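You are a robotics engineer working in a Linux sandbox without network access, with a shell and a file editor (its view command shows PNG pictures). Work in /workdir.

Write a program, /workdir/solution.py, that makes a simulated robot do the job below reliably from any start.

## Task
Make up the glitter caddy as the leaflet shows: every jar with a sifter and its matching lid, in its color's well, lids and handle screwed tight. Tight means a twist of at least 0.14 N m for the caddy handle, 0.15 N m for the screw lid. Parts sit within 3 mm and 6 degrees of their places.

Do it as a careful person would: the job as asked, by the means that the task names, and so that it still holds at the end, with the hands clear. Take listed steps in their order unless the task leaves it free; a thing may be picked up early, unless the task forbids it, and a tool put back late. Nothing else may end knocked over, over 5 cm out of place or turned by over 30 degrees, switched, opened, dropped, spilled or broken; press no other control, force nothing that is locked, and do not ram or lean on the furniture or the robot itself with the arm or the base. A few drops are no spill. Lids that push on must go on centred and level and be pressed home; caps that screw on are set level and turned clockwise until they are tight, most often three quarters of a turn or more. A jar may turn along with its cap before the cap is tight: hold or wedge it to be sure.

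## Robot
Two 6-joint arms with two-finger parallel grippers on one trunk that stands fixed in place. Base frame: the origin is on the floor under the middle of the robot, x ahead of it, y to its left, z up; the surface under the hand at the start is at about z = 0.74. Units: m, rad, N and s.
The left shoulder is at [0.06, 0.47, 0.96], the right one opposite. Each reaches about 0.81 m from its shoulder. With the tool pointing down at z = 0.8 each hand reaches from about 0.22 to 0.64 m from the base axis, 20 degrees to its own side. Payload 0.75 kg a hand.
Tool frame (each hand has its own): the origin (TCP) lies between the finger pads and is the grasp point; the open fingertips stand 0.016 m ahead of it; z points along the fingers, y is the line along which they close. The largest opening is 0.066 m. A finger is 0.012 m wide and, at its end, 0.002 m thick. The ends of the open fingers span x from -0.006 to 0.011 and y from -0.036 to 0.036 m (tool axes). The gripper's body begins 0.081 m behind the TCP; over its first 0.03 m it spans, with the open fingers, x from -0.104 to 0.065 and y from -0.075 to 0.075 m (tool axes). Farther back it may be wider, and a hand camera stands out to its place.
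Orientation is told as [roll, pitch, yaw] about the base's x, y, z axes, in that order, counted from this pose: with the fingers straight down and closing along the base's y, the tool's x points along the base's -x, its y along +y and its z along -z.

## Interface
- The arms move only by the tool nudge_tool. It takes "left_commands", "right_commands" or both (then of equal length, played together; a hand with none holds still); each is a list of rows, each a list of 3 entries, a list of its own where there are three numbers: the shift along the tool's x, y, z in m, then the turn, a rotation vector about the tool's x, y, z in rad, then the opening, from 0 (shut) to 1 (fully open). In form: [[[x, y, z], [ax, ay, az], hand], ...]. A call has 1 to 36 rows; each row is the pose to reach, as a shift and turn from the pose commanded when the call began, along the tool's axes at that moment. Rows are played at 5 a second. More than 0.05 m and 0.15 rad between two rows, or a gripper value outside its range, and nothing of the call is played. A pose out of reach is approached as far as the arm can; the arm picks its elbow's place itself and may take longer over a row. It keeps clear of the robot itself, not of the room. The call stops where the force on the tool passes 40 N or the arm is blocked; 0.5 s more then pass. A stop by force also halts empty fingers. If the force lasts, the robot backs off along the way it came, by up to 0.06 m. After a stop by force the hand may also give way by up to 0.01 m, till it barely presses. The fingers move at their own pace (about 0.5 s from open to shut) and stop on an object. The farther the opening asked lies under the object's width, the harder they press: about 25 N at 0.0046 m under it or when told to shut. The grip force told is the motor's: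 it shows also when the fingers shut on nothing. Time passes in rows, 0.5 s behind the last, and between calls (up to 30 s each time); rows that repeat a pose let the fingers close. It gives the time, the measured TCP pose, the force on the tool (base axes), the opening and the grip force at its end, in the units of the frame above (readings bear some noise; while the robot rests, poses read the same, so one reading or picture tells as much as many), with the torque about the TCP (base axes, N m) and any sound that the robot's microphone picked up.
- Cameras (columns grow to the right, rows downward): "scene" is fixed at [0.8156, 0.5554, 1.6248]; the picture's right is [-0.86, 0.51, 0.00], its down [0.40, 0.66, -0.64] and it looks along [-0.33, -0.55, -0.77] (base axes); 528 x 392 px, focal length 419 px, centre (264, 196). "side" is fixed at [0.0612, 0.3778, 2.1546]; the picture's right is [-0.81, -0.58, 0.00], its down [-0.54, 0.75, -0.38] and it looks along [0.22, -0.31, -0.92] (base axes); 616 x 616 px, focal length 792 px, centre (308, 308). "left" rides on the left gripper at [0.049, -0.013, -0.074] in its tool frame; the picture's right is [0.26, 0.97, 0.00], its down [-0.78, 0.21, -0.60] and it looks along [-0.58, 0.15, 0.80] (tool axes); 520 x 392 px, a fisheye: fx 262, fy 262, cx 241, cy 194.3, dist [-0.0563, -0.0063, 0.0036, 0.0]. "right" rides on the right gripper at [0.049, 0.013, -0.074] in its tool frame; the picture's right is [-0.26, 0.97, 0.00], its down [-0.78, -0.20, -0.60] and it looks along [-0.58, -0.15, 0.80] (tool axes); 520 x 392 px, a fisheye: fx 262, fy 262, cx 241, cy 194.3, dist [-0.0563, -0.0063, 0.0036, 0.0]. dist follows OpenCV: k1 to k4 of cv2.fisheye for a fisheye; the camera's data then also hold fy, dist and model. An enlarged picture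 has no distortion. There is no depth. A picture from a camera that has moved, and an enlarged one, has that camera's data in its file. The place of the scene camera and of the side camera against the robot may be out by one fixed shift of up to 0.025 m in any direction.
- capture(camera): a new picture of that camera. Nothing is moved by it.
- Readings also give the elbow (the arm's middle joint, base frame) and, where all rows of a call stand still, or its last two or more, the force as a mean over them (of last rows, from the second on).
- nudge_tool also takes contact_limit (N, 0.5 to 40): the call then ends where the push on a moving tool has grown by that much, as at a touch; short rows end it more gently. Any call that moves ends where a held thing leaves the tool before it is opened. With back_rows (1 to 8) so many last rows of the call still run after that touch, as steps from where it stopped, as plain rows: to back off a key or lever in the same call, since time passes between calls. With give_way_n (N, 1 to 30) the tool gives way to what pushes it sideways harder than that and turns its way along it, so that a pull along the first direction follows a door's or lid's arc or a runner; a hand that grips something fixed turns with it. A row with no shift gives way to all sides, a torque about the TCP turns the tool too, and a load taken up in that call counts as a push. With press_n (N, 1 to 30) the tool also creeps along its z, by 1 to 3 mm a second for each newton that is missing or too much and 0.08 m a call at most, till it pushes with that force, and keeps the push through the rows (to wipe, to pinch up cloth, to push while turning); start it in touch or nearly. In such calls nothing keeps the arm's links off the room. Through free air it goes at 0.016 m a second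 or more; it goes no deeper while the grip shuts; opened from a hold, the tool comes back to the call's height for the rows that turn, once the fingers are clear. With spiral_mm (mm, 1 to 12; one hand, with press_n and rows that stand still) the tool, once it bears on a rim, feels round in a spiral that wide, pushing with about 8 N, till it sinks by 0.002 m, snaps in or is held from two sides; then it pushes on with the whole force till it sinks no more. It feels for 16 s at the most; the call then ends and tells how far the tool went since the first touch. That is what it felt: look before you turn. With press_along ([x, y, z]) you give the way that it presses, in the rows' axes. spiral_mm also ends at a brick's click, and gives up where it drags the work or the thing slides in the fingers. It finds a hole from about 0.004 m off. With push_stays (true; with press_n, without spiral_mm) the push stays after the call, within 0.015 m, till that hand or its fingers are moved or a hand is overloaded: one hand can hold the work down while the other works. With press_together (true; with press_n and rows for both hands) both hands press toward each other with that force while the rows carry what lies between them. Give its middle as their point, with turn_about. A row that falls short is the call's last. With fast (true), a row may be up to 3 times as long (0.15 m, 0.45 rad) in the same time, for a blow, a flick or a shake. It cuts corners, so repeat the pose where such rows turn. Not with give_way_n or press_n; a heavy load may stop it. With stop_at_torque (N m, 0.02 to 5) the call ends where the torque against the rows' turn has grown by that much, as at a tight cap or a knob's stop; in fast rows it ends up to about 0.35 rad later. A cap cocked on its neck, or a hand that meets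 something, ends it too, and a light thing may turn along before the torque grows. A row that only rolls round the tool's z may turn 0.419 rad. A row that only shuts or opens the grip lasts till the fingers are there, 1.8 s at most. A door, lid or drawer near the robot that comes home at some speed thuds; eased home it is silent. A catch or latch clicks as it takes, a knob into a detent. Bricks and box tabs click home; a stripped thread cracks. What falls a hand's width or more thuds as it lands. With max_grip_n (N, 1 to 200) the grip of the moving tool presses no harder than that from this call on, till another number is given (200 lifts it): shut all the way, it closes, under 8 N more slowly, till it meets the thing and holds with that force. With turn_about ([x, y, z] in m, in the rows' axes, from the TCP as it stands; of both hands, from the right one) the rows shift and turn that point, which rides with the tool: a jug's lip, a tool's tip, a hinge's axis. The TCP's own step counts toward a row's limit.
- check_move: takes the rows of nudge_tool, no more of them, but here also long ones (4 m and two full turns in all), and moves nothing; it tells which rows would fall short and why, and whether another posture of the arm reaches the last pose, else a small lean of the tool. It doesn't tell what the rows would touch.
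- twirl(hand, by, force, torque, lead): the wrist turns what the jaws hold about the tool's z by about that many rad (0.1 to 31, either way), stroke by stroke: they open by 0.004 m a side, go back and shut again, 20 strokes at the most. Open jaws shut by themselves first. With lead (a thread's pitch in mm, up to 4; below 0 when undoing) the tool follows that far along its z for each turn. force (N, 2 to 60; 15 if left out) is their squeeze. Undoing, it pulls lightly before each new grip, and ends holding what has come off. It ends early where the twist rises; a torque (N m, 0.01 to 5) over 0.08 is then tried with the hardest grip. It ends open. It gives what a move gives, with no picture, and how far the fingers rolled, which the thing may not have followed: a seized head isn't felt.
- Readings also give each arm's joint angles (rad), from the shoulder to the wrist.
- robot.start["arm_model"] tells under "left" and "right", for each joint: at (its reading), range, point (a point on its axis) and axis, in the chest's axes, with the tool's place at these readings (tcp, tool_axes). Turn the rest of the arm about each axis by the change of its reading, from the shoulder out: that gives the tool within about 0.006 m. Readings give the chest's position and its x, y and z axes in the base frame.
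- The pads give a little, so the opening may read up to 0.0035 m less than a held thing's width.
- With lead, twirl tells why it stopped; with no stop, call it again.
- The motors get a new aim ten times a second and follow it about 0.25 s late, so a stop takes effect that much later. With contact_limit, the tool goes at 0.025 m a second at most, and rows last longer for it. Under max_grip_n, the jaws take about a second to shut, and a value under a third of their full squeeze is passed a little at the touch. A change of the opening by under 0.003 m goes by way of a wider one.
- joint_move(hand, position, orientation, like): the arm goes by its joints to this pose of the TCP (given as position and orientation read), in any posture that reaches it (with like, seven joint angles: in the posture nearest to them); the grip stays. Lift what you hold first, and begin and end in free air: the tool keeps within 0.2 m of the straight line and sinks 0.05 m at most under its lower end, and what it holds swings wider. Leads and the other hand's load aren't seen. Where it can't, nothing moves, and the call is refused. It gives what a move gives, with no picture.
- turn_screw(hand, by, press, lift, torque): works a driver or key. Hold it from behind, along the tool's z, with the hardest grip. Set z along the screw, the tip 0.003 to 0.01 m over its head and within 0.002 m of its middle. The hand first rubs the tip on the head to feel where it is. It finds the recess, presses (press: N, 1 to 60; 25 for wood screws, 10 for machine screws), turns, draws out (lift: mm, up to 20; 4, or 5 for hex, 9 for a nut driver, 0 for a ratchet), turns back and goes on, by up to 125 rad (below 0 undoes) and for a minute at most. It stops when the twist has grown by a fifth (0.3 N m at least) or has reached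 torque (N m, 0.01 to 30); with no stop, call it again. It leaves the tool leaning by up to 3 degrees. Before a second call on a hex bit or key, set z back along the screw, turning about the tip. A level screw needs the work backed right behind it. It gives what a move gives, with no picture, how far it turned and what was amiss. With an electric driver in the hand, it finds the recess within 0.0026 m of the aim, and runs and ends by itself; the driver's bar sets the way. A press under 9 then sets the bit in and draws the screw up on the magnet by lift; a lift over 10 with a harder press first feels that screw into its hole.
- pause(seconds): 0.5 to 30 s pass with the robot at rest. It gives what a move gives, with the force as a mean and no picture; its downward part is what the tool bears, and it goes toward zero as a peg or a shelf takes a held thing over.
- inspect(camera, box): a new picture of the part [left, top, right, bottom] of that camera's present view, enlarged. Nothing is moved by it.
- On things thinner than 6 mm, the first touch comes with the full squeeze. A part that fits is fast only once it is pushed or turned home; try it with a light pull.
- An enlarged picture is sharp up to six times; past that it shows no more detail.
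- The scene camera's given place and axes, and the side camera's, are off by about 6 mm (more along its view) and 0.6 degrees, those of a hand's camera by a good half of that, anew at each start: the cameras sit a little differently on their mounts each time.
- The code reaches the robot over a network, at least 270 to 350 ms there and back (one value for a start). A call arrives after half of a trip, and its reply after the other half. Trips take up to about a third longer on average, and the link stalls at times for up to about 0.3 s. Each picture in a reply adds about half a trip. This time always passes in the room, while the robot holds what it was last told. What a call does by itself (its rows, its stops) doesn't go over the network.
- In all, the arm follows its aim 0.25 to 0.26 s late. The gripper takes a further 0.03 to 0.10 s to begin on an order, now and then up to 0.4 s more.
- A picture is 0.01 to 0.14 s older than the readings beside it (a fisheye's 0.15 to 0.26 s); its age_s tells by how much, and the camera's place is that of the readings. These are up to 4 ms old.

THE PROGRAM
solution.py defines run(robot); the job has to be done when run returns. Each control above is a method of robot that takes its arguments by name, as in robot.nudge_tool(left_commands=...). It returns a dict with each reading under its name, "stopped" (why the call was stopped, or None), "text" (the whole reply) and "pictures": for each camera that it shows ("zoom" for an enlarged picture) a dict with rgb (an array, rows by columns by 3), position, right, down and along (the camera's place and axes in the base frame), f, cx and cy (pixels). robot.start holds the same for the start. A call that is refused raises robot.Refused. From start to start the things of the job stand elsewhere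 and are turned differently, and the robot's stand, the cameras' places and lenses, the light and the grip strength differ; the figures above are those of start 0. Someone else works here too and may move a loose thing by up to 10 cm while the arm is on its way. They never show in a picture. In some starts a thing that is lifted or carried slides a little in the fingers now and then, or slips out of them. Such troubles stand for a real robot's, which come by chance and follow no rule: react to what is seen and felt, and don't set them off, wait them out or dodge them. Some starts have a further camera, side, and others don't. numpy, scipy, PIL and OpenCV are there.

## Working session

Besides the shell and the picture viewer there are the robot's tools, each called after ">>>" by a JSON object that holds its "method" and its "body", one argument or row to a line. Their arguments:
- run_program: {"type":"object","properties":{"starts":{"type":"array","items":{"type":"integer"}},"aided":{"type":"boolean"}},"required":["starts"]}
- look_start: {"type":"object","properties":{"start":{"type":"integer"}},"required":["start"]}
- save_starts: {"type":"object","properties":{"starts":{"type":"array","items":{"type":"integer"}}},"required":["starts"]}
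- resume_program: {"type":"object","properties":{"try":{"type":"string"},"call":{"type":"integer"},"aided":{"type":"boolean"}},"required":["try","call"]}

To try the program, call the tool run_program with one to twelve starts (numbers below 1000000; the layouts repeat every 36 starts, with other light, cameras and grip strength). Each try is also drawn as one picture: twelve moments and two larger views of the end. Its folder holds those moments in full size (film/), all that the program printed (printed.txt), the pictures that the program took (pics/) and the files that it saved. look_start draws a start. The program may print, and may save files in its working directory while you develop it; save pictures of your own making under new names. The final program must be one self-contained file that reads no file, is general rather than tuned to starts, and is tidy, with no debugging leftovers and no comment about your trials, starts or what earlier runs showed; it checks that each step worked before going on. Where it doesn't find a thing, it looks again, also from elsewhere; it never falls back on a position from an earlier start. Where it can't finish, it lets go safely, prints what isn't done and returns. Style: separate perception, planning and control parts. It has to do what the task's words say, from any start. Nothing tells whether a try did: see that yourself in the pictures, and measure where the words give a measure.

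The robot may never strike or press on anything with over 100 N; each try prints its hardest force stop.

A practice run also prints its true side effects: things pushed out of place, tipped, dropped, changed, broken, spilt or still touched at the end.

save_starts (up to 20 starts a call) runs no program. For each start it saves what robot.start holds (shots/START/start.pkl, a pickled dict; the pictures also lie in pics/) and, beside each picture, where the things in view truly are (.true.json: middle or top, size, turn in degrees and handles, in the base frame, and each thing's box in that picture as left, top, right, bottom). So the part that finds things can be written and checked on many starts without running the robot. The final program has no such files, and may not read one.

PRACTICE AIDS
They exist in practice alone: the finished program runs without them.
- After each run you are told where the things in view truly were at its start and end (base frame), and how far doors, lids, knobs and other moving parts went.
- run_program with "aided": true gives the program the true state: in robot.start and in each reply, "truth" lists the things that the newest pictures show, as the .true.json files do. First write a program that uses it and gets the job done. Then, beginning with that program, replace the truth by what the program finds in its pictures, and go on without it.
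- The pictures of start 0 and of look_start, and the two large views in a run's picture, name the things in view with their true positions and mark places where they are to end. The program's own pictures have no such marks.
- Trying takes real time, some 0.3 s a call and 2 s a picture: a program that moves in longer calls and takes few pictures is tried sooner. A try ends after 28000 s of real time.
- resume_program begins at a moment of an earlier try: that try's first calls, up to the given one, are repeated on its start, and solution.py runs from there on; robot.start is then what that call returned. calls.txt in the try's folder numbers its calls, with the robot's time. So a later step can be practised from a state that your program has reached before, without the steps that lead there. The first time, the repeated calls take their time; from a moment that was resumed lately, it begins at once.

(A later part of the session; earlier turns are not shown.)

```bash
cd /workdir && cat src/80_work.py src/90_job.py && ./build.sh
```

```text
# ======================================================================
# Control: handling the parts
# ======================================================================

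@dataclass(frozen=True)
class Fitting:
    """How a part goes into its place; heights are over its seat."""
    rims: tuple  # where it lands if it is off centre
    rest: float = 0.0  # where it comes to rest without being turned
    strokes: int = 0  # of the wrist, till its thread is home
    torque: float = 0.0


FITTINGS = {JAR: Fitting((0.017,)), SIFTER: Fitting((0.0056,)),
            LID: Fitting((0.021, 0.0095), 0.005, 2, 0.15), HANDLE: Fitting((0.012,), 0.004, 5, 0.14)}


class Handler:
    """Picks parts up, sets them down or in, and screws them tight."""

    START_ROLL = -2.6

    def __init__(self, hands, world, planner, scout):
        self.hands, self.world, self.planner, self.scout = hands, world, planner, scout

    def transfer(self, part, keep_out=None):
        """Takes a part to its seat or, where one grasp can't do that, to a better spot."""
        self.scout.find([part])
        if not part.pose:
            raise Setback(f"the {part} wasn't found")
        if self.world.is_awkward(part):
            self.scout.examine(part)
        fitting = FITTINGS[part.shape]
        if keep_out is None and self.world.sits(part, fitting.rest):
            self._settle(part, done=not fitting.strokes)
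        elif keep_out is None and part.shape is SIFTER and self.world.is_perched(part):
            self.square_up(part)
        elif plan := self.planner.transfer(part, keep_out):
            arm = self.pick(part, plan.grasp)
            if not plan.seats:
                self.put_down(arm, plan.goal)
            elif fitting.strokes:
                self.start_thread(arm)
            else:
                self.set_in(arm)
        else:
            raise Setback(f"the {part} is out of reach")

    def pick(self, part, grasp):
        """Looks at a part from close by, then grasps and lifts it."""
        arm = self.hands.take(grasp.side)
        arm.opening = 1.0
        self.planner.failed.append(grasp.tool)
        self.hands.travel(arm, grasp.tool @ STAND_OFF @ Pose(p=[0.02 * (grasp.tool.z[2] < -0.95), 0, 0]))
        self.scout.spot(arm, part)
        self._close_on(arm, part.shape, brought_to(grasp.tool, grasp.hold, part.pose), grasp.gap)
        arm.load, arm.hold = part, centred(arm.pose.inverse() @ part.pose, part.shape)
        arm.move(arm.pose.raised(LIFT))
        self.planner.failed.clear()
        self.scout.check_hold(arm)
        return arm

    def _close_on(self, arm, shape, grasp, gap=None):
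        if norm(arm.pose.p - grasp.p) > 0.03:
            arm.opening = (gap or open_gap(shape, ROOM_TO_GRASP)) / FULL_GAP
            arm.move(grasp.shifted(-0.037 * grasp.z))
        arm.line_up(grasp.shifted(-0.001 * grasp.z), grasp.z, 0.0012)
        arm.move(grasp, 0.01)
        arm.grip(0.0)
        if not arm.holds(shape):
            raise Setback(f"the fingers missed the {shape.name}")

    def _bring_over(self, arm, goal, height):
        """Carries the load up to the goal, and looks at it again if it has slid on the way.

        Returns a picture of both and the tool's pose at the goal."""
        part = arm.load
        foot, obstacles = goal.p - UP * part.shape.depth(goal.z), Obstacles(self.world, part, *self.world.under(part))
        for closeness in (0.45, 0.15, 0.3):
            roll = self.START_ROLL if FITTINGS[part.shape].strokes else arm.joints[5]
            stance = self.planner.release(part, arm.side, arm.hold, goal, obstacles, roll)
            if stance is None or stance.cost > 2 * Planner.TOLERABLE:
                raise Setback(f"the {part} can't be set down as it is held")
            self.hands.travel(arm, peeping_pose(stance.tool, arm.eye.mount, foot, height, closeness))
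            view = arm.zoom([foot, part.spot], 0.04)
            if self.scout.check_hold(arm, view):
                break
        return view, stance.tool

    def put_down(self, arm, goal):
        """Sets the load on the mat."""
        part = arm.load
        _, tool = self._bring_over(arm, goal, 0.04)
        tool = brought_to(tool, arm.hold, goal)
        arm.move(tool.raised(0.012))
        arm.move(tool.raised(max(-0.001, MAT_TOP - np.min((tool @ finger_skins(arm.gap))[..., 2]))), 0.006)
        self._leave(arm)
        self.scout.spot(arm, part)

    def _leave(self, arm):
        arm.let_go()
        arm.move(arm.pose.raised(LIFT))

    def insert(self, arm):
        """Lowers the load into or onto its seat, with a new look each time that it lands on a rim."""
        world, part = self.world, arm.load
        fitting, under = FITTINGS[part.shape], world.under(part)
        top = max([other.cloud[:, 2].max() for other in world.parts if other.placed] + [world.caddy.p[2] + STUD.length])
        for shift in (np.zeros(3), np.zeros(3), *0.001 * circle(3)):
            seat = world.seat(part)
            view, tool = self._bring_over(arm, seat, top + 0.014 + part.shape.length / 2 - seat.p[2])
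            if fitting.strokes and (norm(arm.hold.z[:2]) > 0.08 or norm((arm.hold @ (UP * part.shape.grip))[:2]) > 0.0045):
                raise Setback(f"the {part} sits askew in the fingers")
            self.scout.check_caddy(view)
            if under:
                self.scout.centre(view, under[-1])
                shift = shift + 0.6 * level(under[-1].pose.p - under[0].pose.p)
            if self._lower(arm, brought_to(tool, arm.hold, world.seat(part).shifted(shift))):
                return
        raise Setback(f"the {part} didn't go in")

    def _lower(self, arm, home):
        """Lowers the load past each rim in turn; False, and back above them, if it landed on one."""
        fitting, foot = FITTINGS[arm.load.shape], arm.hold @ (-UP * arm.load.shape.length / 2)
        arm.move(home.raised(max(arm.pose.p[2] - home.p[2] - 0.004, fitting.rims[0] + 0.012)))
        arm.line_up(home.raised(fitting.rims[0] + 0.001), -UP, 0.0006, foot)
        aims = [(rim - 0.006, rim - 0.002) for rim in fitting.rims]
        for aim, limit in aims + [(fitting.rest, fitting.rest + 0.005)] * (fitting.rest < aims[-1][0] - 0.002):
            arm.move(home.raised(aim), 0.005)
            if arm.pose.p[2] - home.p[2] > limit:
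                arm.move(home.raised(fitting.rims[0] + 0.01))
                return False
        return True

    def set_in(self, arm):
        """Puts a jar or a sifter in its place."""
        part = arm.load
        self.insert(arm)
        self._leave(arm)
        self._accept(arm, part)

    def square_up(self, part):
        """Pinches a perched sifter together with the jar's neck, from two sides, so that it drops in."""
        arm, seat = self.hands.take(SCREWING_SIDE), self.world.seat(part).raised(-0.005)
        for roll in (-0.8, 0.8):
            self._close_on(arm, part.shape, self._hover(arm, part, seat, roll), FULL_GAP)
            self._leave(arm)
        part.pose = self.world.seat(part)
        self._accept(arm, part)

    def _hover(self, arm, part, pose, roll):
        """Brings the empty hand over a part on the caddy; returns the tool's pose for a grasp from straight above."""
        obstacles = Obstacles(self.world, part, *self.world.under(part))
        stance = self.planner.release(part, arm.side, holding(part.shape, 0.0), pose, obstacles, roll)
        if stance is None:
            raise Setback(f"the {part} is out of reach")
        self.hands.travel(arm, stance.tool.raised(0.045))
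        return stance.tool

    def _accept(self, arm, part):
        view = arm.zoom(part.ends, 0.05)
        self.scout.check_caddy(view)
        self.scout.measure(view, part)
        if not self.world.sits(part):
            raise Setback(f"the {part} doesn't sit in its place")
        self._settle(part, done=True)

    def _settle(self, part, done):
        part.placed, part.done = True, done
        if done:
            part.pose = Pose(p=[*part.pose.p[:2], self.world.seat(part).p[2]])

    def start_thread(self, arm):
        self.insert(arm)
        arm.load.placed = True
        arm.twist(0.145, 4.0, 0.12)
        arm.let_go()

    def tighten(self, part):
        """Runs a lid or the handle home, stroke by stroke, and twists it tight."""
        arm, fitting, snug = self.hands.take(SCREWING_SIDE), FITTINGS[part.shape], False
        for stroke in range(1, fitting.strokes + 5):
            height = self._take_anew(arm, part)
            if snug or stroke >= fitting.strokes + (0 if height < 0.0015 else 2):
                # Pressed into its well, a jar can't turn along; the press is what the grip will bear.
                press = min(16.0, 0.55 * arm.squeeze) if part.shape is LID else 4.0
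                if arm.twist(0.05, press, fitting.torque + 0.035):
                    self._leave(arm)
                    self._accept(arm, part)
                    return
            else:
                snug = arm.twist(0.145, 4.0, 0.12)
            arm.let_go()
        raise Setback(f"the {part} didn't get tight")

    def _take_anew(self, arm, part):
        """Grips a part on its thread with the wrist wound back; returns how high it still stands."""
        hold = holding(part.shape, 0.0)
        if norm(arm.pose @ hold.p - part.pose.p) < 0.02:
            arm.roll_to(self.START_ROLL)
        else:
            self._hover(arm, part, Pose(p=part.pose.p), self.START_ROLL)
        self.scout.measure(arm.zoom(part.ends, 0.036), part)
        height = part.pose.p[2] - self.world.seat(part).p[2]
        if height > FITTINGS[part.shape].rest + 0.003:
            part.placed = False
            arm.move(arm.pose.raised(LIFT))
            raise Setback(f"the {part} hasn't caught its thread")
        self._close_on(arm, part.shape, brought_to(arm.pose, hold, Pose(p=part.pose.p)))
        arm.load, arm.hold = part, hold
        return height

    def drag_caddy(self, station):
        """Slides the caddy over the mat by its stud."""
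        world, arm = self.world, self.hands.take(SCREWING_SIDE)
        stud, obstacles = Pose(p=world.caddy.p + UP * STUD.length / 2), Obstacles(world, STUD, above=0.0)
        stances = [best_stance(arm.chain, stud, holding(STUD, slant), open_gap(STUD, ROOM_TO_GRASP), obstacles) for slant in SLANTS]
        stance = min(filter(None, stances), key=lambda stance: stance.cost, default=None)
        if stance is None:
            raise Setback("the caddy is out of reach")
        self.hands.travel(arm, stance.tool.shifted(-0.08 * stance.tool.z))
        self.scout.check_caddy(arm.zoom(world.caddy.p, CADDY_RADIUS))
        grasp = stance.tool.shifted(level(world.caddy.p - stud.p))
        self._close_on(arm, STUD, grasp)
        for share in (0.9, 1.0):
            arm.move(grasp.shifted(share * level(station - world.caddy.p)), 0.012)
        world.move_caddy(world.caddy.shifted(level(arm.pose.p - grasp.p)))
        arm.relax()
        self._leave(arm)
        self.scout.find_caddy_again(arm)

    def clear(self, arm):
        """Empties a hand after a setback, without dropping anything, and lifts it away."""
        if arm.load and not arm.load.placed:
            arm.move(arm.pose.raised(0.02))
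            self.scout.check_hold(arm)
            goal = self.planner.put_down(arm.load, arm.side, arm.hold)
            if goal is None:
                raise Setback(f"there is no place to put the {arm.load} down")
            self.put_down(arm, goal)
        elif arm.opening == 0.0:
            self._leave(arm)


# ======================================================================
# Control: the job
# ======================================================================

class Job:
    TRIES = 16  # steps and recoveries for each part, and for the caddy

    def __init__(self, robot):
        self.world = World()
        self.hands = Hands(robot, self.world)
        self.planner = Planner(self.world, {side: arm.chain for side, arm in self.hands.arms.items()})
        self.scout = Scout(self.hands, self.world)
        self.handler = Handler(self.hands, self.world, self.planner, self.scout)
        self.tries = Counter()

    def assemble(self):
        while self.world.mat is None:
            self._attempt("first look", self.scout.get_bearings)
        self._attempt("first look", self.scout.find, self.world.parts)
        self._keep_caddy_in_reach()
        sequence = self.planner.sequence()
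        while part := next((part for part in sequence if not part.done), None):
            self._keep_caddy_in_reach()
            self._attempt(part, self.handler.tighten if part.placed else self.handler.transfer, part)

    def wind_up(self):
        """Puts down whatever is still held and takes the hands away."""
        for step in (self.handler.clear, self.hands.park):
            for _ in range(3):
                with suppress(Setback):
                    step(self.hands.working)
                    break

    def _keep_caddy_in_reach(self):
        while not self.planner.caddy_in_reach():
            self._attempt("caddy", self._fetch_caddy)

    def _fetch_caddy(self):
        track = self.planner.caddy_track()
        for part in self.planner.in_the_way(track):
            self.handler.transfer(part, track)
        if not self.planner.in_the_way(track):
            self.handler.drag_caddy(track[-1])

    def _attempt(self, subject, step, *arguments):
        self.tries[subject] += 1
        if self.tries[subject] > self.TRIES:
            raise Setback(f"too many tries with the {subject}")
        try:
            step(*arguments)
        except Setback:
            self._attempt(subject, self._recover, self.hands.working)

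    def _recover(self, arm):
        place = np.array([*arm.pose.p[:2], MAT_TOP])
        self.handler.clear(arm)
        if self.world.mat:
            if norm(level(place - self.world.caddy.p)) < 2 * CADDY_RADIUS:
                self.scout.find_caddy_again(arm)
            self.scout.look_round(arm, place)


def run(robot):
    job = Job(robot)
    try:
        job.assemble()
    except Setback as setback:
        print(f"Stopped: {setback}. Not done:", ", ".join(str(part) for part in job.world.parts if not part.done))
    finally:
        job.wind_up()
```

>>> {"method": "run_program", "body": {
  "starts": [23,0,4,5],
  "aided": true
}}

```text
start 23: the program ran to its end; ended at 1403 s after 726 calls; force stops 0; side effects: none; picture: runs/029_start23/film.png
truly, at the start (base frame, m): caddy base middle [0.536, -0.05, 0.765], turned -90.0 degrees; sifter middle [0.476, 0.292, 0.756], turned 50.0 degrees; sealed glitter jar middle [0.371, 0.231, 0.776], turned -98.0 degrees; sifter middle [0.595, -0.236, 0.756], turned 104.0 degrees; sealed glitter jar middle [0.523, 0.096, 0.776], turned 108.0 degrees; sifter middle [0.404, -0.022, 0.756], turned 92.0 degrees; sealed glitter jar middle [0.467, 0.201, 0.776], turned -38.0 degrees; sifter middle [0.503, -0.245, 0.756], turned -7.0 degrees; sealed glitter jar middle [0.601, 0.317, 0.776], turned 85.0 degrees; sifter middle [0.539, -0.536, 0.748], turned 113.0 degrees; sealed glitter jar middle [0.314, 0.083, 0.772], turned -111.0 degrees; caddy handle middle [0.403, -0.541, 0.754], turned -174.0 degrees; screw lid middle [0.51, -0.427, 0.759], turned 159.0 degrees; screw lid middle [0.653, -0.338, 0.759], turned -50.0 degrees; screw lid middle [0.417, -0.195, 0.759], turned -6.0 degrees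; screw lid middle [0.319, -0.212, 0.756], turned -97.0 degrees
truly, at the end (base frame, m): caddy base middle [0.428, -0.108, 0.765], turned -94.0 degrees; sifter middle [0.374, -0.066, 0.812], turned -78.0 degrees; sealed glitter jar middle [0.484, -0.111, 0.782], turned 146.0 degrees; sifter middle [0.371, -0.138, 0.812], turned 78.0 degrees; sealed glitter jar middle [0.446, -0.049, 0.782], turned 18.0 degrees; sifter middle [0.485, -0.111, 0.812], turned -8.0 degrees; sealed glitter jar middle [0.375, -0.066, 0.782], turned -168.0 degrees; sifter middle [0.446, -0.05, 0.812], turned -126.0 degrees; sealed glitter jar middle [0.37, -0.138, 0.782], turned -78.0 degrees; sifter middle [0.436, -0.166, 0.812], turned 65.0 degrees; sealed glitter jar middle [0.436, -0.166, 0.782], turned 112.0 degrees; caddy handle middle [0.422, -0.107, 0.826], turned -127.0 degrees; screw lid middle [0.484, -0.111, 0.811], turned 165.0 degrees; screw lid middle [0.446, -0.049, 0.811], turned -149.0 degrees; screw lid middle [0.375, -0.066, 0.811], turned 107.0 degrees; screw lid middle [0.37, -0.138, 0.811], turned -164.0 degrees
done 16/16, calls 726, pictures 154, cpu 44 s, setbacks 1

start 0: the program ran to its end; ended at 1904 s after 952 calls; force stops 0; side effects: none; picture: runs/029_start0/film.png
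truly, at the start (base frame, m): caddy base middle [0.536, -0.05, 0.765], turned -90.0 degrees; sifter middle [0.542, 0.376, 0.756], turned -60.0 degrees; sealed glitter jar middle [0.38, 0.257, 0.776], turned -104.0 degrees; sifter middle [0.409, 0.131, 0.756], turned 63.0 degrees; sealed glitter jar middle [0.479, 0.093, 0.776], turned 16.0 degrees; sifter middle [0.3, -0.011, 0.748], turned -166.0 degrees; sealed glitter jar middle [0.457, 0.228, 0.776], turned -31.0 degrees; sifter middle [0.442, -0.18, 0.756], turned 96.0 degrees; sealed glitter jar middle [0.369, 0.395, 0.773], turned -144.0 degrees; sifter middle [0.569, -0.425, 0.756], turned 164.0 degrees; sealed glitter jar middle [0.6, 0.135, 0.776], turned -2.0 degrees; caddy handle middle [0.697, -0.455, 0.794], turned 138.0 degrees; screw lid middle [0.33, -0.282, 0.758], turned -80.0 degrees; screw lid middle [0.476, -0.344, 0.759], turned -43.0 degrees; screw lid middle [0.411, -0.437, 0.759], turned -151.0 degrees; screw lid middle [0.337, -0.199, 0.759], turned 49.0 degrees
truly, at the end (base frame, m): caddy base middle [0.431, -0.118, 0.765], turned -95.0 degrees; sifter middle [0.45, -0.06, 0.812], turned -152.0 degrees; sealed glitter jar middle [0.488, -0.121, 0.782], turned 143.0 degrees; sifter middle [0.379, -0.076, 0.812], turned -86.0 degrees; sealed glitter jar middle [0.45, -0.059, 0.782], turned -34.0 degrees; sifter middle [0.374, -0.149, 0.812], turned -176.0 degrees; sealed glitter jar middle [0.379, -0.076, 0.782], turned 167.0 degrees; sifter middle [0.489, -0.12, 0.812], turned 13.0 degrees; sealed glitter jar middle [0.373, -0.148, 0.782], turned 56.0 degrees; sifter middle [0.441, -0.176, 0.812], turned 91.0 degrees; sealed glitter jar middle [0.44, -0.176, 0.782], turned -150.0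 degrees; caddy handle middle [0.698, -0.455, 0.795], turned 138.0 degrees; screw lid middle [0.488, -0.121, 0.811], turned 150.0 degrees; screw lid middle [0.45, -0.059, 0.811], turned -105.0 degrees; screw lid middle [0.379, -0.076, 0.811], turned 174.0 degrees; screw lid middle [0.373, -0.148, 0.811], turned -110.0 degrees
Stopped: too many tries with the lid for the blue well. Not done: lid for the blue well, handle
done 14/16, calls 952, pictures 196, cpu 57 s, setbacks 11

start 4: the program ran to its end; ended at 2426 s after 1121 calls; force stops 0; side effects: none; picture: runs/029_start4/film.png
truly, at the start (base frame, m): caddy base middle [0.503, -0.119, 0.765], turned 101.0 degrees; sifter middle [0.279, -0.008, 0.753], turned -171.0 degrees; sealed glitter jar middle [0.358, 0.069, 0.776], turned -70.0 degrees; sifter middle [0.275, 0.106, 0.752], turned -93.0 degrees; sealed glitter jar middle [0.542, 0.305, 0.776], turned 28.0 degrees; sifter middle [0.468, 0.205, 0.756], turned 98.0 degrees; sealed glitter jar middle [0.423, 0.383, 0.762], turned -3.0 degrees; sifter middle [0.59, -0.299, 0.756], turned -97.0 degrees; sealed glitter jar middle [0.49, 0.066, 0.776], turned 32.0 degrees; sifter middle [0.316, -0.299, 0.756], turned 103.0 degrees; sealed glitter jar middle [0.262, -0.122, 0.772], turned 58.0 degrees; caddy handle middle [0.609, -0.586, 0.754], turned 177.0 degrees; screw lid middle [0.633, -0.365, 0.755], turned -110.0 degrees; screw lid middle [0.478, -0.493, 0.759], turned -117.0 degrees; screw lid middle [0.305, -0.389, 0.759], turned -180.0 degrees; screw lid middle [0.495, -0.318, 0.759], turned 6.0 degrees
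truly, at the end (base frame, m): caddy base middle [0.375, -0.087, 0.765], turned 90.0 degrees; sifter middle [0.45, -0.081, 0.8], turned 31.0 degrees; sealed glitter jar middle [0.321, -0.087, 0.782], turned -32.0 degrees; sifter middle [0.364, -0.027, 0.812], turned 58.0 degrees; sealed glitter jar middle [0.363, -0.145, 0.782], turned -164.0 degrees; sifter middle [0.321, -0.087, 0.812], turned 103.0 degrees; sealed glitter jar middle [0.372, -0.268, 0.77], turned 60.0 degrees; sifter middle [0.398, -0.282, 0.771], turned 68.0 degrees; sealed glitter jar middle [0.436, -0.058, 0.786], turned -112.0 degrees; sifter middle [0.362, -0.146, 0.812], turned 70.0 degrees; sealed glitter jar middle [0.363, -0.028, 0.782], turned 122.0 degrees; caddy handle middle [0.381, -0.087, 0.826], turned -26.0 degrees; screw lid middle [0.321, -0.087, 0.811], turned 129.0 degrees; screw lid middle [0.363, -0.145, 0.811], turned -98.0 degrees; screw lid middle [0.398, -0.282, 0.77], turned 62.0 degrees; screw lid middle [0.45, -0.08, 0.799], turned -107.0 degrees
done 16/16, calls 1121, pictures 217, cpu 76 s, setbacks 6

start 5: the program ran to its end; ended at 1040 s after 577 calls; force stops 1, the hardest at 40 N; side effects: none; picture: runs/029_start5/film.png
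truly, at the start (base frame, m): caddy base middle [0.536, -0.05, 0.765], turned -90.0 degrees; sifter middle [0.328, 0.329, 0.753], turned -60.0 degrees; sealed glitter jar middle [0.593, 0.277, 0.776], turned -13.0 degrees; sifter middle [0.389, -0.026, 0.756], turned -42.0 degrees; sealed glitter jar middle [0.347, 0.124, 0.776], turned -74.0 degrees; sifter middle [0.329, -0.204, 0.753], turned -34.0 degrees; sealed glitter jar middle [0.433, 0.289, 0.776], turned -1.0 degrees; sifter middle [0.529, -0.33, 0.756], turned 129.0 degrees; sealed glitter jar middle [0.419, 0.19, 0.776], turned 53.0 degrees; sifter middle [0.317, -0.301, 0.748], turned -130.0 degrees; sealed glitter jar middle [0.51, 0.124, 0.776], turned -55.0 degrees; caddy handle middle [0.473, -0.366, 0.804], turned -92.0 degrees; screw lid middle [0.754, -0.323, 0.751], turned -27.0 degrees; screw lid middle [0.613, -0.232, 0.759], turned -157.0 degrees; screw lid middle [0.4, -0.108, 0.759], turned -92.0 degrees; screw lid middle [0.614, -0.485, 0.758], turned 149.0 degrees
truly, at the end (base frame, m): caddy base middle [0.427, -0.113, 0.765], turned -88.0 degrees; sifter middle [0.369, -0.078, 0.812], turned 46.0 degrees; sealed glitter jar middle [0.483, -0.111, 0.782], turned -53.0 degrees; sifter middle [0.371, -0.152, 0.812], turned -58.0 degrees; sealed glitter jar middle [0.44, -0.053, 0.782], turned -176.0 degrees; sifter middle [0.484, -0.111, 0.812], turned -89.0 degrees; sealed glitter jar middle [0.369, -0.078, 0.782], turned -30.0 degrees; sifter middle [0.441, -0.172, 0.812], turned 144.0 degrees; sealed glitter jar middle [0.371, -0.151, 0.782], turned -97.0 degrees; sifter middle [0.44, -0.053, 0.812], turned 158.0 degrees; sealed glitter jar middle [0.441, -0.173, 0.782],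 turned -84.0 degrees; caddy handle middle [0.473, -0.366, 0.804], turned -92.0 degrees; screw lid middle [0.754, -0.323, 0.751], turned -27.0 degrees; screw lid middle [0.44, -0.053, 0.811], turned -175.0 degrees; screw lid middle [0.404, -0.284, 0.759], turned 44.0 degrees; screw lid middle [0.614, -0.485, 0.758], turned 149.0 degrees
Stopped: too many tries with the lid for the pink well. Not done: lid for the pink well, lid for the green well, lid for the blue well, lid for the purple well, handle
done 11/16, calls 577, pictures 144, cpu 40 s, setbacks 11
```

```bash
cd /workdir; for s in 23 0 4 5; do echo "== $s"; grep "SETBACK\|PICK\|DRAG\|CAL" runs/029_start$s/log.txt | cut -c1-200; done
```

```text
== 23
CAL [526.6 -47.7 770.8] ax[0. 0.] misses [0.1 0.2 0.1 0.2 0.3 0.1 0.2 0.2 0.1 0.3 0.3 0.3] [ 1.   0.   0.  -1.8 -0.  -0.6 -0.   0.1 -4.5  0.2 -0.3 -0.2] [ 0.5 -0.2 -0.2 -0.8  2.3 -2.7 -0.5 -0.  -1.2 -
PICK t93 green lid for the green well [ 415.6 -193.6  760.3] ax[0. 0.] right cost 0.0/1.6 slant 0 gap 64 [ 417. -285.  759.] ax[0. 0.]
PICK t136 white sifter for the blue well [400.2 -20.7 758.2] ax[0. 0.] right cost 0.0/1.8 slant 0 gap 54 [ 495.  -321.   755.7] ax[0. 0.]
DRAG [ 414.  -114.   770.8]
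PICK t201 purple jar for the purple well [310.   84.9 772.6] ax[-12.6  -1.3] right cost 0.1/0.2 slant 10 gap 63 seat
PICK t244 pink jar for the pink well [366.2 233.9 775.7] ax[0. 0.] left cost 0.0/2.1 slant 0 gap 63 [360.  48. 776.] ax[0. 0.]
PICK t272 pink jar for the pink well [357.8  47.7 777.1] ax[-0.4 -0.4] right cost 0.0/0.1 slant 10 gap 63 seat
PICK t314 blue jar for the blue well [596.5 320.7 777.8] ax[0. 0.] left cost 0.4/0.9 slant 38 gap 63 seat
PICK t351 gold jar for the gold well [519.   98.6 776.3] ax[0. 0.] left cost 0.1/0.5 slant 20 gap 63 seat
PICK t384 green jar for the green well [461.9 202.4 778.2] ax[0. 0.] left cost 0.1/0.3 slant 20 gap 63 seat
PICK t417 white sifter for the purple well [ 538.4 -533.3  750. ] ax[0. 0.] right cost 0.0/0.0 slant 0 gap 54 seat
PICK t448 white sifter for the pink well [ 495.6 -319.9  756.2] ax[0.  0.3] right cost 0.0/0.0 slant 0 gap 54 seat
PICK t473 white sifter for the blue well [ 592.9 -232.9  758.5] ax[0. 0.] right cost 0.0/0.1 slant 10 gap 54 seat
PICK t500 white sifter for the gold well [ 500.5 -242.6  758.7] ax[0. 0.] right cost 0.0/0.0 slant 0 gap 54 seat
PICK t533 white sifter for the green well [470.4 293.9 758.5] ax[0. 0.] left cost 0.1/0.3 slant 20 gap 54 seat
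PICK t574 gold lid for the gold well [ 652.  -334.7  759.7] ax[0. 0.] right cost 0.1/1.8 slant 10 gap 64 [ 573. -339.  759.] ax[0. 0.]
PICK t606 gold lid for the gold well [ 574.1 -339.5  759.3] ax[-1.   0.7] right cost 0.0/0.0 slant 0 gap 64 seat
PICK t749 pink lid for the pink well [ 508.9 -424.   761.7] ax[0. 0.] right cost 0.0/0.0 slant 0 gap 64 seat
PICK t837 green lid for the green well [ 417.8 -284.8  760.1] ax[-0.  -0.2] right cost 0.0/0.0 slant 0 gap 64 seat
PICK t921 purple lid for the purple well [ 645.8 -461.2  759.7] ax[0. 0.] right cost 0.1/1.8 slant -10 gap 64 [ 558. -447.  759.] ax[0. 0.]
PICK t950 purple lid for the purple well [ 558.7 -448.1  759.9] ax[ 0.3 -0.3] right cost 0.0/0.0 slant 0 gap 64 seat
PICK t1045 blue lid for the blue well [ 317.2 -211.5  756.1] ax[-13.7  -0.1] right cost 0.1/0.1 slant 0 gap 64 seat
PICK t1142 brown handle [ 402.9 -538.9  754.3] ax[ 0.7 -9.9  0.7] right cost 0.1/3.3 slant -80 gap 51 [ 402. -447.  804.] ax[0. 0.]
SETBACK #611 the handle can't be set down as it is held sup 0.44 vis 0.50
PICK t1213 brown handle [ 430.3 -278.9  762.9] ax[10.  -0.   0.9] right cost 0.2/2.7 slant 55 gap 51 [ 432. -279.  804.] ax[0. 0.]
PICK t1246 brown handle [ 432.4 -277.1  805.1] ax[ 1.1 -1.4] right cost 0.0/0.0 slant 0 gap 51 seat
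== 0
CAL [534.1 -42.6 771.2] ax[0. 0.] misses [0.4 0.3 0.3 0.2 0.2 0.4 0.1 0.3 0.2 0.3 0.4 0.2] [-0.3 -0.1 -0.1  3.1 -1.8 -1.4  0.7 -0.5 -3.  -0.1  0.1  0.1] [ 0.3  0.1 -0.3  1.3  1.2  1.9  0.2  4.4 -1.9  
PICK t115 blue lid for the blue well [ 342.1 -193.3  759.4] ax[0. 0.] right cost 0.0/1.7 slant 0 gap 64 [ 399. -336.  759.] ax[0. 0.]
PICK t142 white sifter for the pink well [ 446.8 -174.   757.4] ax[0. 0.] right cost 0.0/1.7 slant 0 gap 54 [ 558.  -294.   755.7] ax[0. 0.]
DRAG [ 420.  -120.   771.2]
PICK t196 purple jar for the purple well [602.  142.4 778.8] ax[0. 0.] left cost 0.1/2.5 slant 20 gap 63 [369.  42. 776.] ax[0. 0.]
PICK t226 purple jar for the purple well [369.2  41.8 776.8] ax[-0.2 -0.1] right cost 0.0/0.1 slant 10 gap 63 seat
PICK t266 pink jar for the pink well [381.4 264.3 776. ] ax[0. 0.] left cost 0.0/2.1 slant 0 gap 63 [366.  42. 776.] ax[0. 0.]
PICK t294 pink jar for the pink well [365.7  41.7 777.1] ax[-0.3  0. ] right cost 0.0/0.1 slant 10 gap 63 seat
PICK t348 blue jar for the blue well [367.4 399.4 774.2] ax[ 0.4 16.5] left cost 0.2/0.9 slant 38 gap 63 seat
PICK t388 gold jar for the gold well [481.4 100.  777.1] ax[0. 0.] left cost 0.1/0.5 slant 20 gap 63 seat
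PICK t424 green jar for the green well [457.1 233.7 778.9] ax[0. 0.] left cost 0.1/0.3 slant 20 gap 63 seat
PICK t461 white sifter for the purple well [ 576.1 -418.   757. ] ax[0. 0.] right cost 0.0/0.0 slant 0 gap 54 seat
PICK t493 white sifter for the pink well [ 558.2 -292.9  756.7] ax[-0.1  0.2] right cost 0.0/0.0 slant 0 gap 54 seat
PICK t522 white sifter for the blue well [302.5  -4.1 748.7] ax[0. 0.] right cost 0.0/0.0 slant 0 gap 54 seat
SETBACK #334 the sifter for the blue well doesn't sit in its place sup 0.48 vis 1.00
PICK t632 white sifter for the gold well [540.9 382.5 756.9] ax[0. 0.] left cost 0.0/2.3 slant 0 gap 54 [366.   45.  755.7] ax[0. 0.]
SETBACK #387 the sifter for the gold well isn't where it was sup 0.38 vis 0.65
PICK t671 white sifter for the gold well [365.   46.5 756.1] ax[0. 0.] right cost 0.0/0.1 slant 10 gap 54 seat
PICK t709 white sifter for the green well [410.3 136.8 758.7] ax[0. 0.] left cost 0.1/0.3 slant 20 gap 54 seat
PICK t741 gold lid for the gold well [ 481.6 -337.6  760.6] ax[0. 0.] right cost 0.0/0.0 slant 0 gap 64 seat
PICK t838 pink lid for the pink well [ 336.1 -276.5  759. ] ax[-21.6  -1. ] right cost 0.2/0.2 slant 0 gap 64 seat
PICK t926 green lid for the green well [ 417.6 -431.2  760.8] ax[0. 0.] right cost 0.0/0.0 slant 0 gap 64 seat
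PICK t1015 purple lid for the purple well [ 515.9 -220.1  760.5] ax[0. 0.] right cost 0.0/0.0 slant 0 gap 64 seat
PICK t1104 blue lid for the blue well [ 398.8 -336.3  760. ] ax[-0.2 -0.1] right cost 0.0/0.0 slant 0 gap 64 seat
SETBACK #697 the lid for the blue well didn't get tight sup 0.74 vis 0.74
SETBACK #736 the lid for the blue well doesn't sit in its place sup 0.87 vis 0.95
SETBACK #800 the lid for the blue well didn't get tight sup 0.77 vis 0.75
SETBACK #832 the lid for the blue well doesn't sit in its place sup 0.87 vis 0.93
SETBACK #862 the lid for the blue well doesn't sit in its place sup 0.91 vis 0.93
SETBACK #891 the lid for the blue well doesn't sit in its place sup 0.90 vis 0.94
SETBACK #920 the lid for the blue well doesn't sit in its place sup 0.84 vis 0.92
SETBACK #950 the lid for the blue well doesn't sit in its place sup 0.91 vis 0.92
SETBACK #950 too many tries with the lid for the blue well sup 0.91 vis 0.92
== 4
CAL [ 512.6 -113.5  770.3] ax[0. 0.] misses [0.3 0.1 0.3 0.2 0.3 0.4 0.3 0.1 0.2 0.2 0.2 0.1] [ 0.   0.  -0.1  1.2 -1.7 -3.4 -2.1  0.9  3.4 -0.2  0.1  0. ] [ 0.5 -0.3  0.5  0.3 -0.1  0.5 -1.8 -2.4  0.
PICK t124 purple jar for the purple well [ 265.4 -119.7  772.3] ax[-11.2   0.2] right cost 0.0/1.7 slant 0 gap 63 [ 393. -264.  776.] ax[0. 0.]
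DRAG [390.  -90.  770.3]
PICK t192 green jar for the green well [421.4 387.3 761.3] ax[ 0.3 10.   0.4] left cost 0.1/7.1 slant -80 gap 63 [339.  156.  770.5] ax[7.5 6.6 0. ]
PICK t236 green jar for the green well [336.7 159.2 770.2] ax[7.4 6.7 0.2] left cost 1.7/2.4 slant 38 gap 53 seat
SETBACK #121 the jar for the green well isn't where it was sup -0.28 vis 1.00
PICK t268 green jar for the green well [416.  114.6 770.1] ax[ 7.3 -6.8  0.2] left cost 0.1/6.9 slant 80 gap 63 [426.  123.  770.5] ax[-6.9 -7.3  0. ]
PICK t312 green jar for the green well [423.  126.8 770.2] ax[-6.8 -7.3 -0.2] right cost 1.7/4.4 slant 46 gap 53 [ 519. -207.  776.] ax[0. 0.]
PICK t358 green jar for the green well [ 518.  -206.9  776.4] ax[-0.1 -0.4] right cost 0.0/0.0 slant 0 gap 63 seat
PICK t397 gold jar for the gold well [541.6 309.9 775.7] ax[0. 0.] left cost 0.4/1.0 slant 38 gap 63 seat
PICK t440 blue jar for the blue well [492.   70.9 776.1] ax[0. 0.] left cost 0.1/0.5 slant 20 gap 63 seat
PICK t477 pink jar for the pink well [359.5  72.7 777.2] ax[0. 0.] right cost 0.1/0.3 slant 20 gap 63 seat
PICK t521 purple jar for the purple well [ 392.3 -263.1  775.9] ax[ 0. -0.] right cost 0.0/0.0 slant 0 gap 63 seat
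PICK t548 white sifter for the green well [ 595.5 -294.   756.6] ax[0. 0.] right cost 0.0/0.0 slant 0 gap 54 seat
PICK t584 white sifter for the gold well [ 320.8 -296.   756.3] ax[0. 0.] right cost 0.0/0.0 slant 0 gap 54 seat
PICK t624 white sifter for the blue well [281.4  -5.2 753.2] ax[-29.9  -1.7] right cost 0.1/0.3 slant 20 gap 54 seat
PICK t664 white sifter for the pink well [468.2 209.6 756.6] ax[0. 0.] left cost 0.1/0.3 slant 20 gap 54 seat
PICK t712 white sifter for the purple well [276.4 108.4 751.9] ax[-20.9  -0.4] left cost 0.1/0.2 slant 10 gap 54 seat
PICK t747 blue lid for the blue well [ 499.9 -314.1  760.4] ax[0. 0.] right cost 0.0/0.1 slant 0 gap 64 seat
PICK t862 purple lid for the purple well [ 391.6 -449.8  759.6] ax[0. 0.] right cost 0.0/0.0 slant 0 gap 64 seat
PICK t1015 green lid for the green well [ 310.8 -386.4  760.5] ax[0. 0.] right cost 0.0/0.0 slant 0 gap 64 seat
SETBACK #608 the lid for the green well didn't get tight sup 0.84 vis 0.82
PICK t1277 pink lid for the pink well [ 638.7 -359.9  755.1] ax[12.1  0.3] right cost 0.0/1.8 slant 20 gap 64 [ 579. -363.  759.] ax[0. 0.]
PICK t1304 pink lid for the pink well [ 578.3 -363.8  760. ] ax[-0.6  1.4] right cost 0.0/0.0 slant 0 gap 64 seat
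SETBACK #730 the lid for the pink well didn't get tight sup 0.76 vis 0.80
SETBACK #793 the lid for the pink well didn't get tight sup 0.77 vis 0.80
PICK t1780 gold lid for the gold well [ 484.4 -489.4  759.6] ax[0. 0.] right cost 0.0/0.0 slant 0 gap 64 seat
SETBACK #916 the lid for the gold well didn't get tight sup 0.81 vis 0.86
SETBACK #983 the lid for the gold well didn't get tight sup 0.82 vis 0.87
DRAG [378.  -78.  770.8]
PICK t2241 brown handle [ 615.8 -581.   754.6] ax[ -0.  -10.    0.7] right cost 1.0/4.3 slant -80 gap 41 [ 516. -495.  804.] ax[0. 0.]
PICK t2278 brown handle [ 514.7 -495.5  805.2] ax[-0.   0.1] right cost 0.0/0.0 slant 0 gap 51 seat
== 5
CAL [526.  -50.6 769.9] ax[0. 0.] misses [0.6 0.4 0.3 0.3 0.3 0.2 0.5 0.5 0.4 0.2 0.3 0.6] [-0.8 -0.2  0.1  2.1  1.8 -0.   0.9  2.8  4.3  0.   0.1  0. ] [-1.2  0.2  0.1  2.8 -0.2  0.9  4.  -0.9  2.8 -
PICK t95 green lid for the green well [ 395.9 -107.6  760.5] ax[0. 0.] right cost 0.0/1.7 slant 0 gap 64 [ 396. -285.  759.] ax[0. 0.]
PICK t150 white sifter for the gold well [ 324.1 -204.   753.2] ax[-30.2  -0. ] right cost 0.2/2.0 slant -10 gap 54 [ 360.  -363.   755.7] ax[0. 0.]
PICK t176 white sifter for the blue well [385.3 -25.8 756.9] ax[0. 0.] right cost 0.0/1.8 slant 0 gap 54 [ 516.  -252.   755.7] ax[0. 0.]
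DRAG [ 414.  -114.   769.9]
PICK t229 purple jar for the purple well [507.1 123.6 776.9] ax[0. 0.] left cost 0.0/2.2 slant 0 gap 63 [360.  45. 776.] ax[0. 0.]
PICK t257 purple jar for the purple well [361.3  43.8 776.1] ax[-0.   0.2] right cost 0.0/0.1 slant 10 gap 63 seat
PICK t295 pink jar for the pink well [590.9 275.6 777.5] ax[0. 0.] left cost 0.0/2.3 slant 0 gap 63 [360.  45. 776.] ax[0. 0.]
PICK t326 pink jar for the pink well [359.7  44.8 776.4] ax[-0.1  0. ] right cost 0.0/0.1 slant 10 gap 63 seat
PICK t359 blue jar for the blue well [417.5 190.3 775.9] ax[0. 0.] left cost 0.4/0.9 slant 38 gap 63 seat
PICK t414 gold jar for the gold well [344.3 123.3 776.1] ax[0. 0.] left cost 0.1/0.5 slant 20 gap 63 seat
PICK t453 green jar for the green well [432.2 288.7 776.4] ax[0. 0.] left cost 0.1/0.3 slant 20 gap 63 seat
PICK t492 white sifter for the purple well [ 524.  -330.3  756.3] ax[0. 0.] right cost 0.1/0.1 slant 0 gap 54 seat
PICK t532 white sifter for the pink well [ 361.1 -361.9  755.6] ax[-0.2  0.4] right cost 0.0/0.0 slant 0 gap 54 seat
SETBACK #346 the sifter for the pink well didn't go in sup 0.69 vis 1.00
PICK t641 white sifter for the pink well [ 563.4 -315.2  756.2] ax[-0.6  0.3] right cost 0.0/0.0 slant 0 gap 54 seat
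PICK t669 white sifter for the blue well [ 516.4 -251.6  755.5] ax[-0.3  0.3] right cost 0.0/0.0 slant 0 gap 54 seat
PICK t710 white sifter for the gold well [ 311.7 -300.6  747.1] ax[0. 0.] right cost 0.0/0.0 slant 0 gap 54 seat
PICK t758 white sifter for the green well [326.7 329.6 752.4] ax[-28.2   0. ] left cost 0.1/0.4 slant 20 gap 54 seat
PICK t791 gold lid for the gold well [ 608.7 -233.2  759.7] ax[0. 0.] right cost 0.1/1.8 slant -10 gap 64 [ 543. -252.  759.] ax[0. 0.]
PICK t827 gold lid for the gold well [ 548.6 -251.6  759. ] ax[-0.4 -0.5] right cost 0.0/0.0 slant 0 gap 64 seat
SETBACK #518 the lid for the pink well is out of reach sup 0.91 vis 0.98
SETBACK #527 the lid for the pink well is out of reach sup 0.85 vis 1.00
SETBACK #535 the lid for the pink well is out of reach sup 0.85 vis 1.00
SETBACK #543 the lid for the pink well is out of reach sup 0.85 vis 1.00
SETBACK #549 the lid for the pink well is out of reach sup 0.85 vis 1.00
SETBACK #555 the lid for the pink well is out of reach sup 0.85 vis 1.00
SETBACK #561 the lid for the pink well is out of reach sup 0.85 vis 1.00
SETBACK #567 the lid for the pink well is out of reach sup 0.85 vis 1.00
SETBACK #575 stopped in row 6 (right hand): the force on the tool passed its limit at 40 N (the readings are from after the stop); the commanded pose is now the measured one sup 0.85 vis 1.00
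SETBACK #575 too many tries with the lid for the pink well sup 0.85 vis 1.00
```

```bash
cd /workdir && awk '/PICK t522/,/PICK t632/' runs/029_start0/log.txt | grep -v "^  #" | cut -c1-200; echo ......; awk '/PICK t1104/,/SETBACK #736/' runs/029_start0/log.txt | grep -v "^  #.*\(nudge r [0-9]* *t\|joint\|zoom\)" | cut -c1-260
```

```text
PICK t522 white sifter for the blue well [302.5  -4.1 748.7] ax[0. 0.] right cost 0.0/0.0 slant 0 gap 54 seat
 spot sup 0.93 vis 1.00 [303.2  -5.8 748.9] ax[ 0.1 -0.2] TRUE d[-0.3 -0.3 -0.9] tilt 0 yaw -166.0
 lined [ 0.3 -0.3  8.6]
 hold sup 0.79 vis 0.65 grip pt [-0.5 -0.9 10.1] ax [2.5 0.2] [303.3  -8.8 803.3] ax[1.4 2.4] TRUE d[-1.3 -0.3 -0.3] tilt 1 yaw -166.0
 hold sup 0.76 vis 0.68 grip pt [-0.5 -0.7 10.2] ax [ 1.4 -0.1] [ 396.8 -144.3  839.5] ax[-0.6 -0.6] TRUE d[-0.5  0.2 -0.5] tilt 3 yaw 180.0
 caddy sup 0.83 vis 0.72 step [-0.2  0.5  0.  -0.1] TRUE d[-0.   0.4 -1.9 -0.5]
 centre jar sup 0.32 vis 0.96 off seat [ 2.7 -2.5  0. ] TRUE d[-3.8  3.9 -1.9] tilt 0 yaw 51.0
 lined [0.1 0.3 7.4]
 hold sup 0.77 vis 0.68 grip pt [-0.6 -1.  10.7] ax [ 1.5 -0.2] [ 395.3 -145.3  839.7] ax[0.4 0.3] TRUE d[-1.  -0.8  0.3] tilt 1 yaw 180.0
 caddy sup 0.85 vis 0.70 step [0.  0.1 0.  0. ] TRUE d[-0.1  0.3 -1.9 -0.6]
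 centre jar sup 0.40 vis 1.00 off seat [ 2.3 -4.2  0. ] TRUE d[-3.4  4.5 -1.9] tilt 0 yaw 51.0
 lined [0.5 0.2 0.3]
 inserted [0.9 1.  3.5] TRUE d[-1.2 -0.5  0.6] tilt 1 yaw 180.0
 caddy sup 0.87 vis 0.74 step [-0.2  0.   0.  -0. ] TRUE d[ 0.1  0.3 -1.9 -0.5]
 measure sifter sup 0.48 vis 1.00 [-2.7  3.2  1.8] ax[-0.5 -0.5] TRUE d[ 0.5  0.3 -0.7] tilt 23 yaw -179.0
SETBACK #334 the sifter for the blue well doesn't sit in its place sup 0.48 vis 1.00
 caddy sup 0.83 vis 1.00 step [ 1.1  0.3 -0.1  0.1] TRUE d[-1.1  0.1 -1.9 -0.6]
ROUND blue lid [ 398.8 -336.3  760. ] ax[-0.2 -0.1] TRUE d[-0.6 -0.8 -1. ] tilt 0 yaw 170.0
ROUND blue lid [ 398.8 -336.3  760. ] ax[-0.2 -0.1] TRUE d[-0.6 -0.8 -1. ] tilt 0 yaw 170.0
ROUND white sifter [ 372.3 -154.7  816. ] ax[-16.1  14.3] TRUE d[-0.9  0.4 -1. ] tilt 23 yaw -179.0
 lined [-1.   0.2  7.6]
 lined [-0.7 -0.3  7.6]
 caddy sup 0.88 vis 0.59 step [-1.5 -0.2 -0.  -0. ] TRUE d[ 0.5 -0.9 -1.8  0.4]
 measure sifter sup 0.66 vis 0.94 [0.1 2.  0.8] ax[-0.9 -0.6] TRUE d[ 0.1 -0.6  0.3] tilt 21 yaw -178.0
ROUND white sifter [540.9 382.5 756.9] ax[0. 0.] TRUE d[ 0.1  0.9 -0.9] tilt 0 yaw -60.0
PICK t632 white sifter for the gold well [540.9 382.5 756.9] ax[0. 0.] left cost 0.0/2.3 slant 0 gap 54 [366.   45.  755.7] ax[0. 0.]
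......
PICK t1104 blue lid for the blue well [ 398.8 -336.3  760. ] ax[-0.2 -0.1] right cost 0.0/0.0 slant 0 gap 64 seat
 spot sup 0.98 vis 0.71 [ 398.7 -337.4  759.6] ax[-0.2 -0.1] TRUE d[-0.5  0.3 -0.6] tilt 0 yaw 170.0
 lined [ 0.5 -0.1  5.9]
 hold sup 0.99 vis 0.49 grip pt [-0.8 -0.9  7.4] ax [-0.2 -0. ] [ 395.5 -338.3  814.6] ax[0.5 0.1] TRUE d[-0.3  0.2 -0.6] tilt 1 yaw 169.0
 hold sup 0.96 vis 0.61 grip pt [-0.9 -0.9  7.5] ax [-0.  -0.1] [ 347.4 -157.6  846.2] ax[0.1 0.5] TRUE d[-0.  -1.  -0.2] tilt 1 yaw -10.0
 caddy sup 0.85 vis 0.65 step [-0.5  0.5  0.  -0. ] TRUE d[-0.9 -1.8 -2.  -0.5]
 centre sifter sup 0.78 vis 1.00 off seat [-0.4  1.8  0. ] TRUE d[ 0.3 -1.5  1. ] tilt 21 yaw -178.0
 lined [-0.2 -0.9 -0.3]
 inserted [0.1 2.1 6.2] TRUE d[-0.2 -0.8 -1.2] tilt 0 yaw -10.0
  #639 nudge r 36 {'press': 4.0, 'stop_': 0.12} t1152 [ 374.3 -151.6  823.4] q6 2.04 F [-3 -2  5] Tz 0.01 gap 44.2/25  
 measure lid sup 0.75 vis 0.76 [-0.7  3.   1.3] ax[-0.4 -0.2] TRUE d[-0.5 -0.7 -1.3] tilt 0 yaw 85.0
 lined [ 0.7 -0.1  6.4]
  #648 nudge r 36 {'press': 4.0, 'stop_': 0.12} t1178 [ 374.9 -151.7  822.1] q6 2.05 F [0 0 6] Tz 0.09 gap 43.4/24  
 measure lid sup 0.72 vis 0.75 [ 0.2  4.1 -0.1] ax[-0.9 -0.2] TRUE d[-1.4 -1.8 -1.8] tilt 0 yaw 180.0
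 lined [-0.2 -0.7  5.1]
  #657 nudge r 36 {'press': 13.97, 'stop_': 0.18} t1202 [ 375.1 -150.5  823.4] q6 -1.00 F [-5 -5 19] Tz 0.20 gap 43.2/26  
 measure lid sup 0.75 vis 0.74 [-0.9  6.  -0.4] ax[-0.6  0.1] TRUE d[-0.3 -1.7 -1.6] tilt 0 yaw 90.0
 lined [0.3 0.1 6.8]
  #666 nudge r 36 {'press': 13.86, 'stop_': 0.18} t1225 [ 375.3 -149.5  823.2] q6 -1.00 F [-4 -5 18] Tz 0.17 gap 43.2/25  
 measure lid sup 0.79 vis 0.76 [-1.2  6.6 -0.6] ax[-0.3  0. ] TRUE d[ 0.1 -1.3 -1.4] tilt 0 yaw 0.0
 lined [ 0.8 -0.1  2.7]
  #677 nudge r 36 {'press': 13.81, 'stop_': 0.18} t1252 [ 375.1 -148.6  821.2] q6 -0.99 F [-4 -5 12] Tz 0.12 gap 43.2/25  
 measure lid sup 0.74 vis 0.75 [-0.1  6.9 -1.1] ax[-0.1  0.1] TRUE d[-1.  -1.6 -0.9] tilt 0 yaw -91.0
 lined [0.5 0.3 5.9]
  #686 nudge r 36 {'press': 13.64, 'stop_': 0.18} t1274 [ 375.6 -148.7  821. ] q6 -0.99 F [-3 -4 14] Tz 0.17 gap 43.2/24  
 measure lid sup 0.74 vis 0.74 [ 0.1  7.1 -0.6] ax[-0.5 -0.1] TRUE d[-0.3 -0.8 -1.4] tilt 0 yaw 178.0
 lined [0.6 0.6 5.9]
  #695 nudge r 36 {'press': 13.59, 'stop_': 0.18} t1298 [ 375.4 -147.6  822.8] q6 -1.00 F [-7 -7 14] Tz 0.15 gap 43.2/25  
SETBACK #697 the lid for the blue well didn't get tight sup 0.74 vis 0.74
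 caddy sup 0.83 vis 1.00 step [ 2.2  0.1 -0.  -0.8] TRUE d[-1.1  0.1 -1.9  0.3]
 measure lid sup 0.86 vis 0.85 [-2.3  6.8 -1.6] ax[-0.3  0.1] TRUE d[-0.6 -1.3 -0.3] tilt 0 yaw 88.0
 lined [0.1 0.5 8.4]
  #713 nudge r 36 {'press': 4.0, 'stop_': 0.12} t1341 [ 375.5 -148.3  822.3] q6 2.05 F [2 1 7] Tz 0.00 gap 43.2/25  
 measure lid sup 0.75 vis 0.75 [-1.3  5.9 -0.7] ax[-0.2  0.1] TRUE d[-0.6 -1.3 -1.2] tilt 0 yaw -177.0
 lined [ 0.1 -0.4  6.1]
  #722 nudge r 36 {'press': 13.7, 'stop_': 0.18} t1366 [ 375.6 -147.3  822.6] q6 -1.00 F [-6 -6 16] Tz 0.19 gap 43.4/25  
 measure lid sup 0.77 vis 0.73 [-1.3  7.6 -0.1] ax[-0.9 -0.1] TRUE d[-0.6 -1.1 -1.8] tilt 0 yaw 92.0
 lined [-0.1  1.1  4.1]
  #732 nudge r 36 {'press': 13.75, 'stop_': 0.18} t1387 [ 377.3 -148.   823.5] q6 -1.64 F [-2 -2  3] Tz 0.00 gap 43.2/25 stopped in row 24 (right hand): the torque grew by the amount asked; the commanded pose is now the measured one 
 caddy sup 0.87 vis 0.58 step [ 0.8  1.3 -0.  -0.5] TRUE d[-0.9 -1.1 -1.9 -0.2]
 measure lid sup 0.87 vis 0.95 [-1.2  6.  -1.6] ax[-0.4  0.2] TRUE d[-1.2 -1.2 -0.4] tilt 0 yaw 39.0
SETBACK #736 the lid for the blue well doesn't sit in its place sup 0.87 vis 0.95
```

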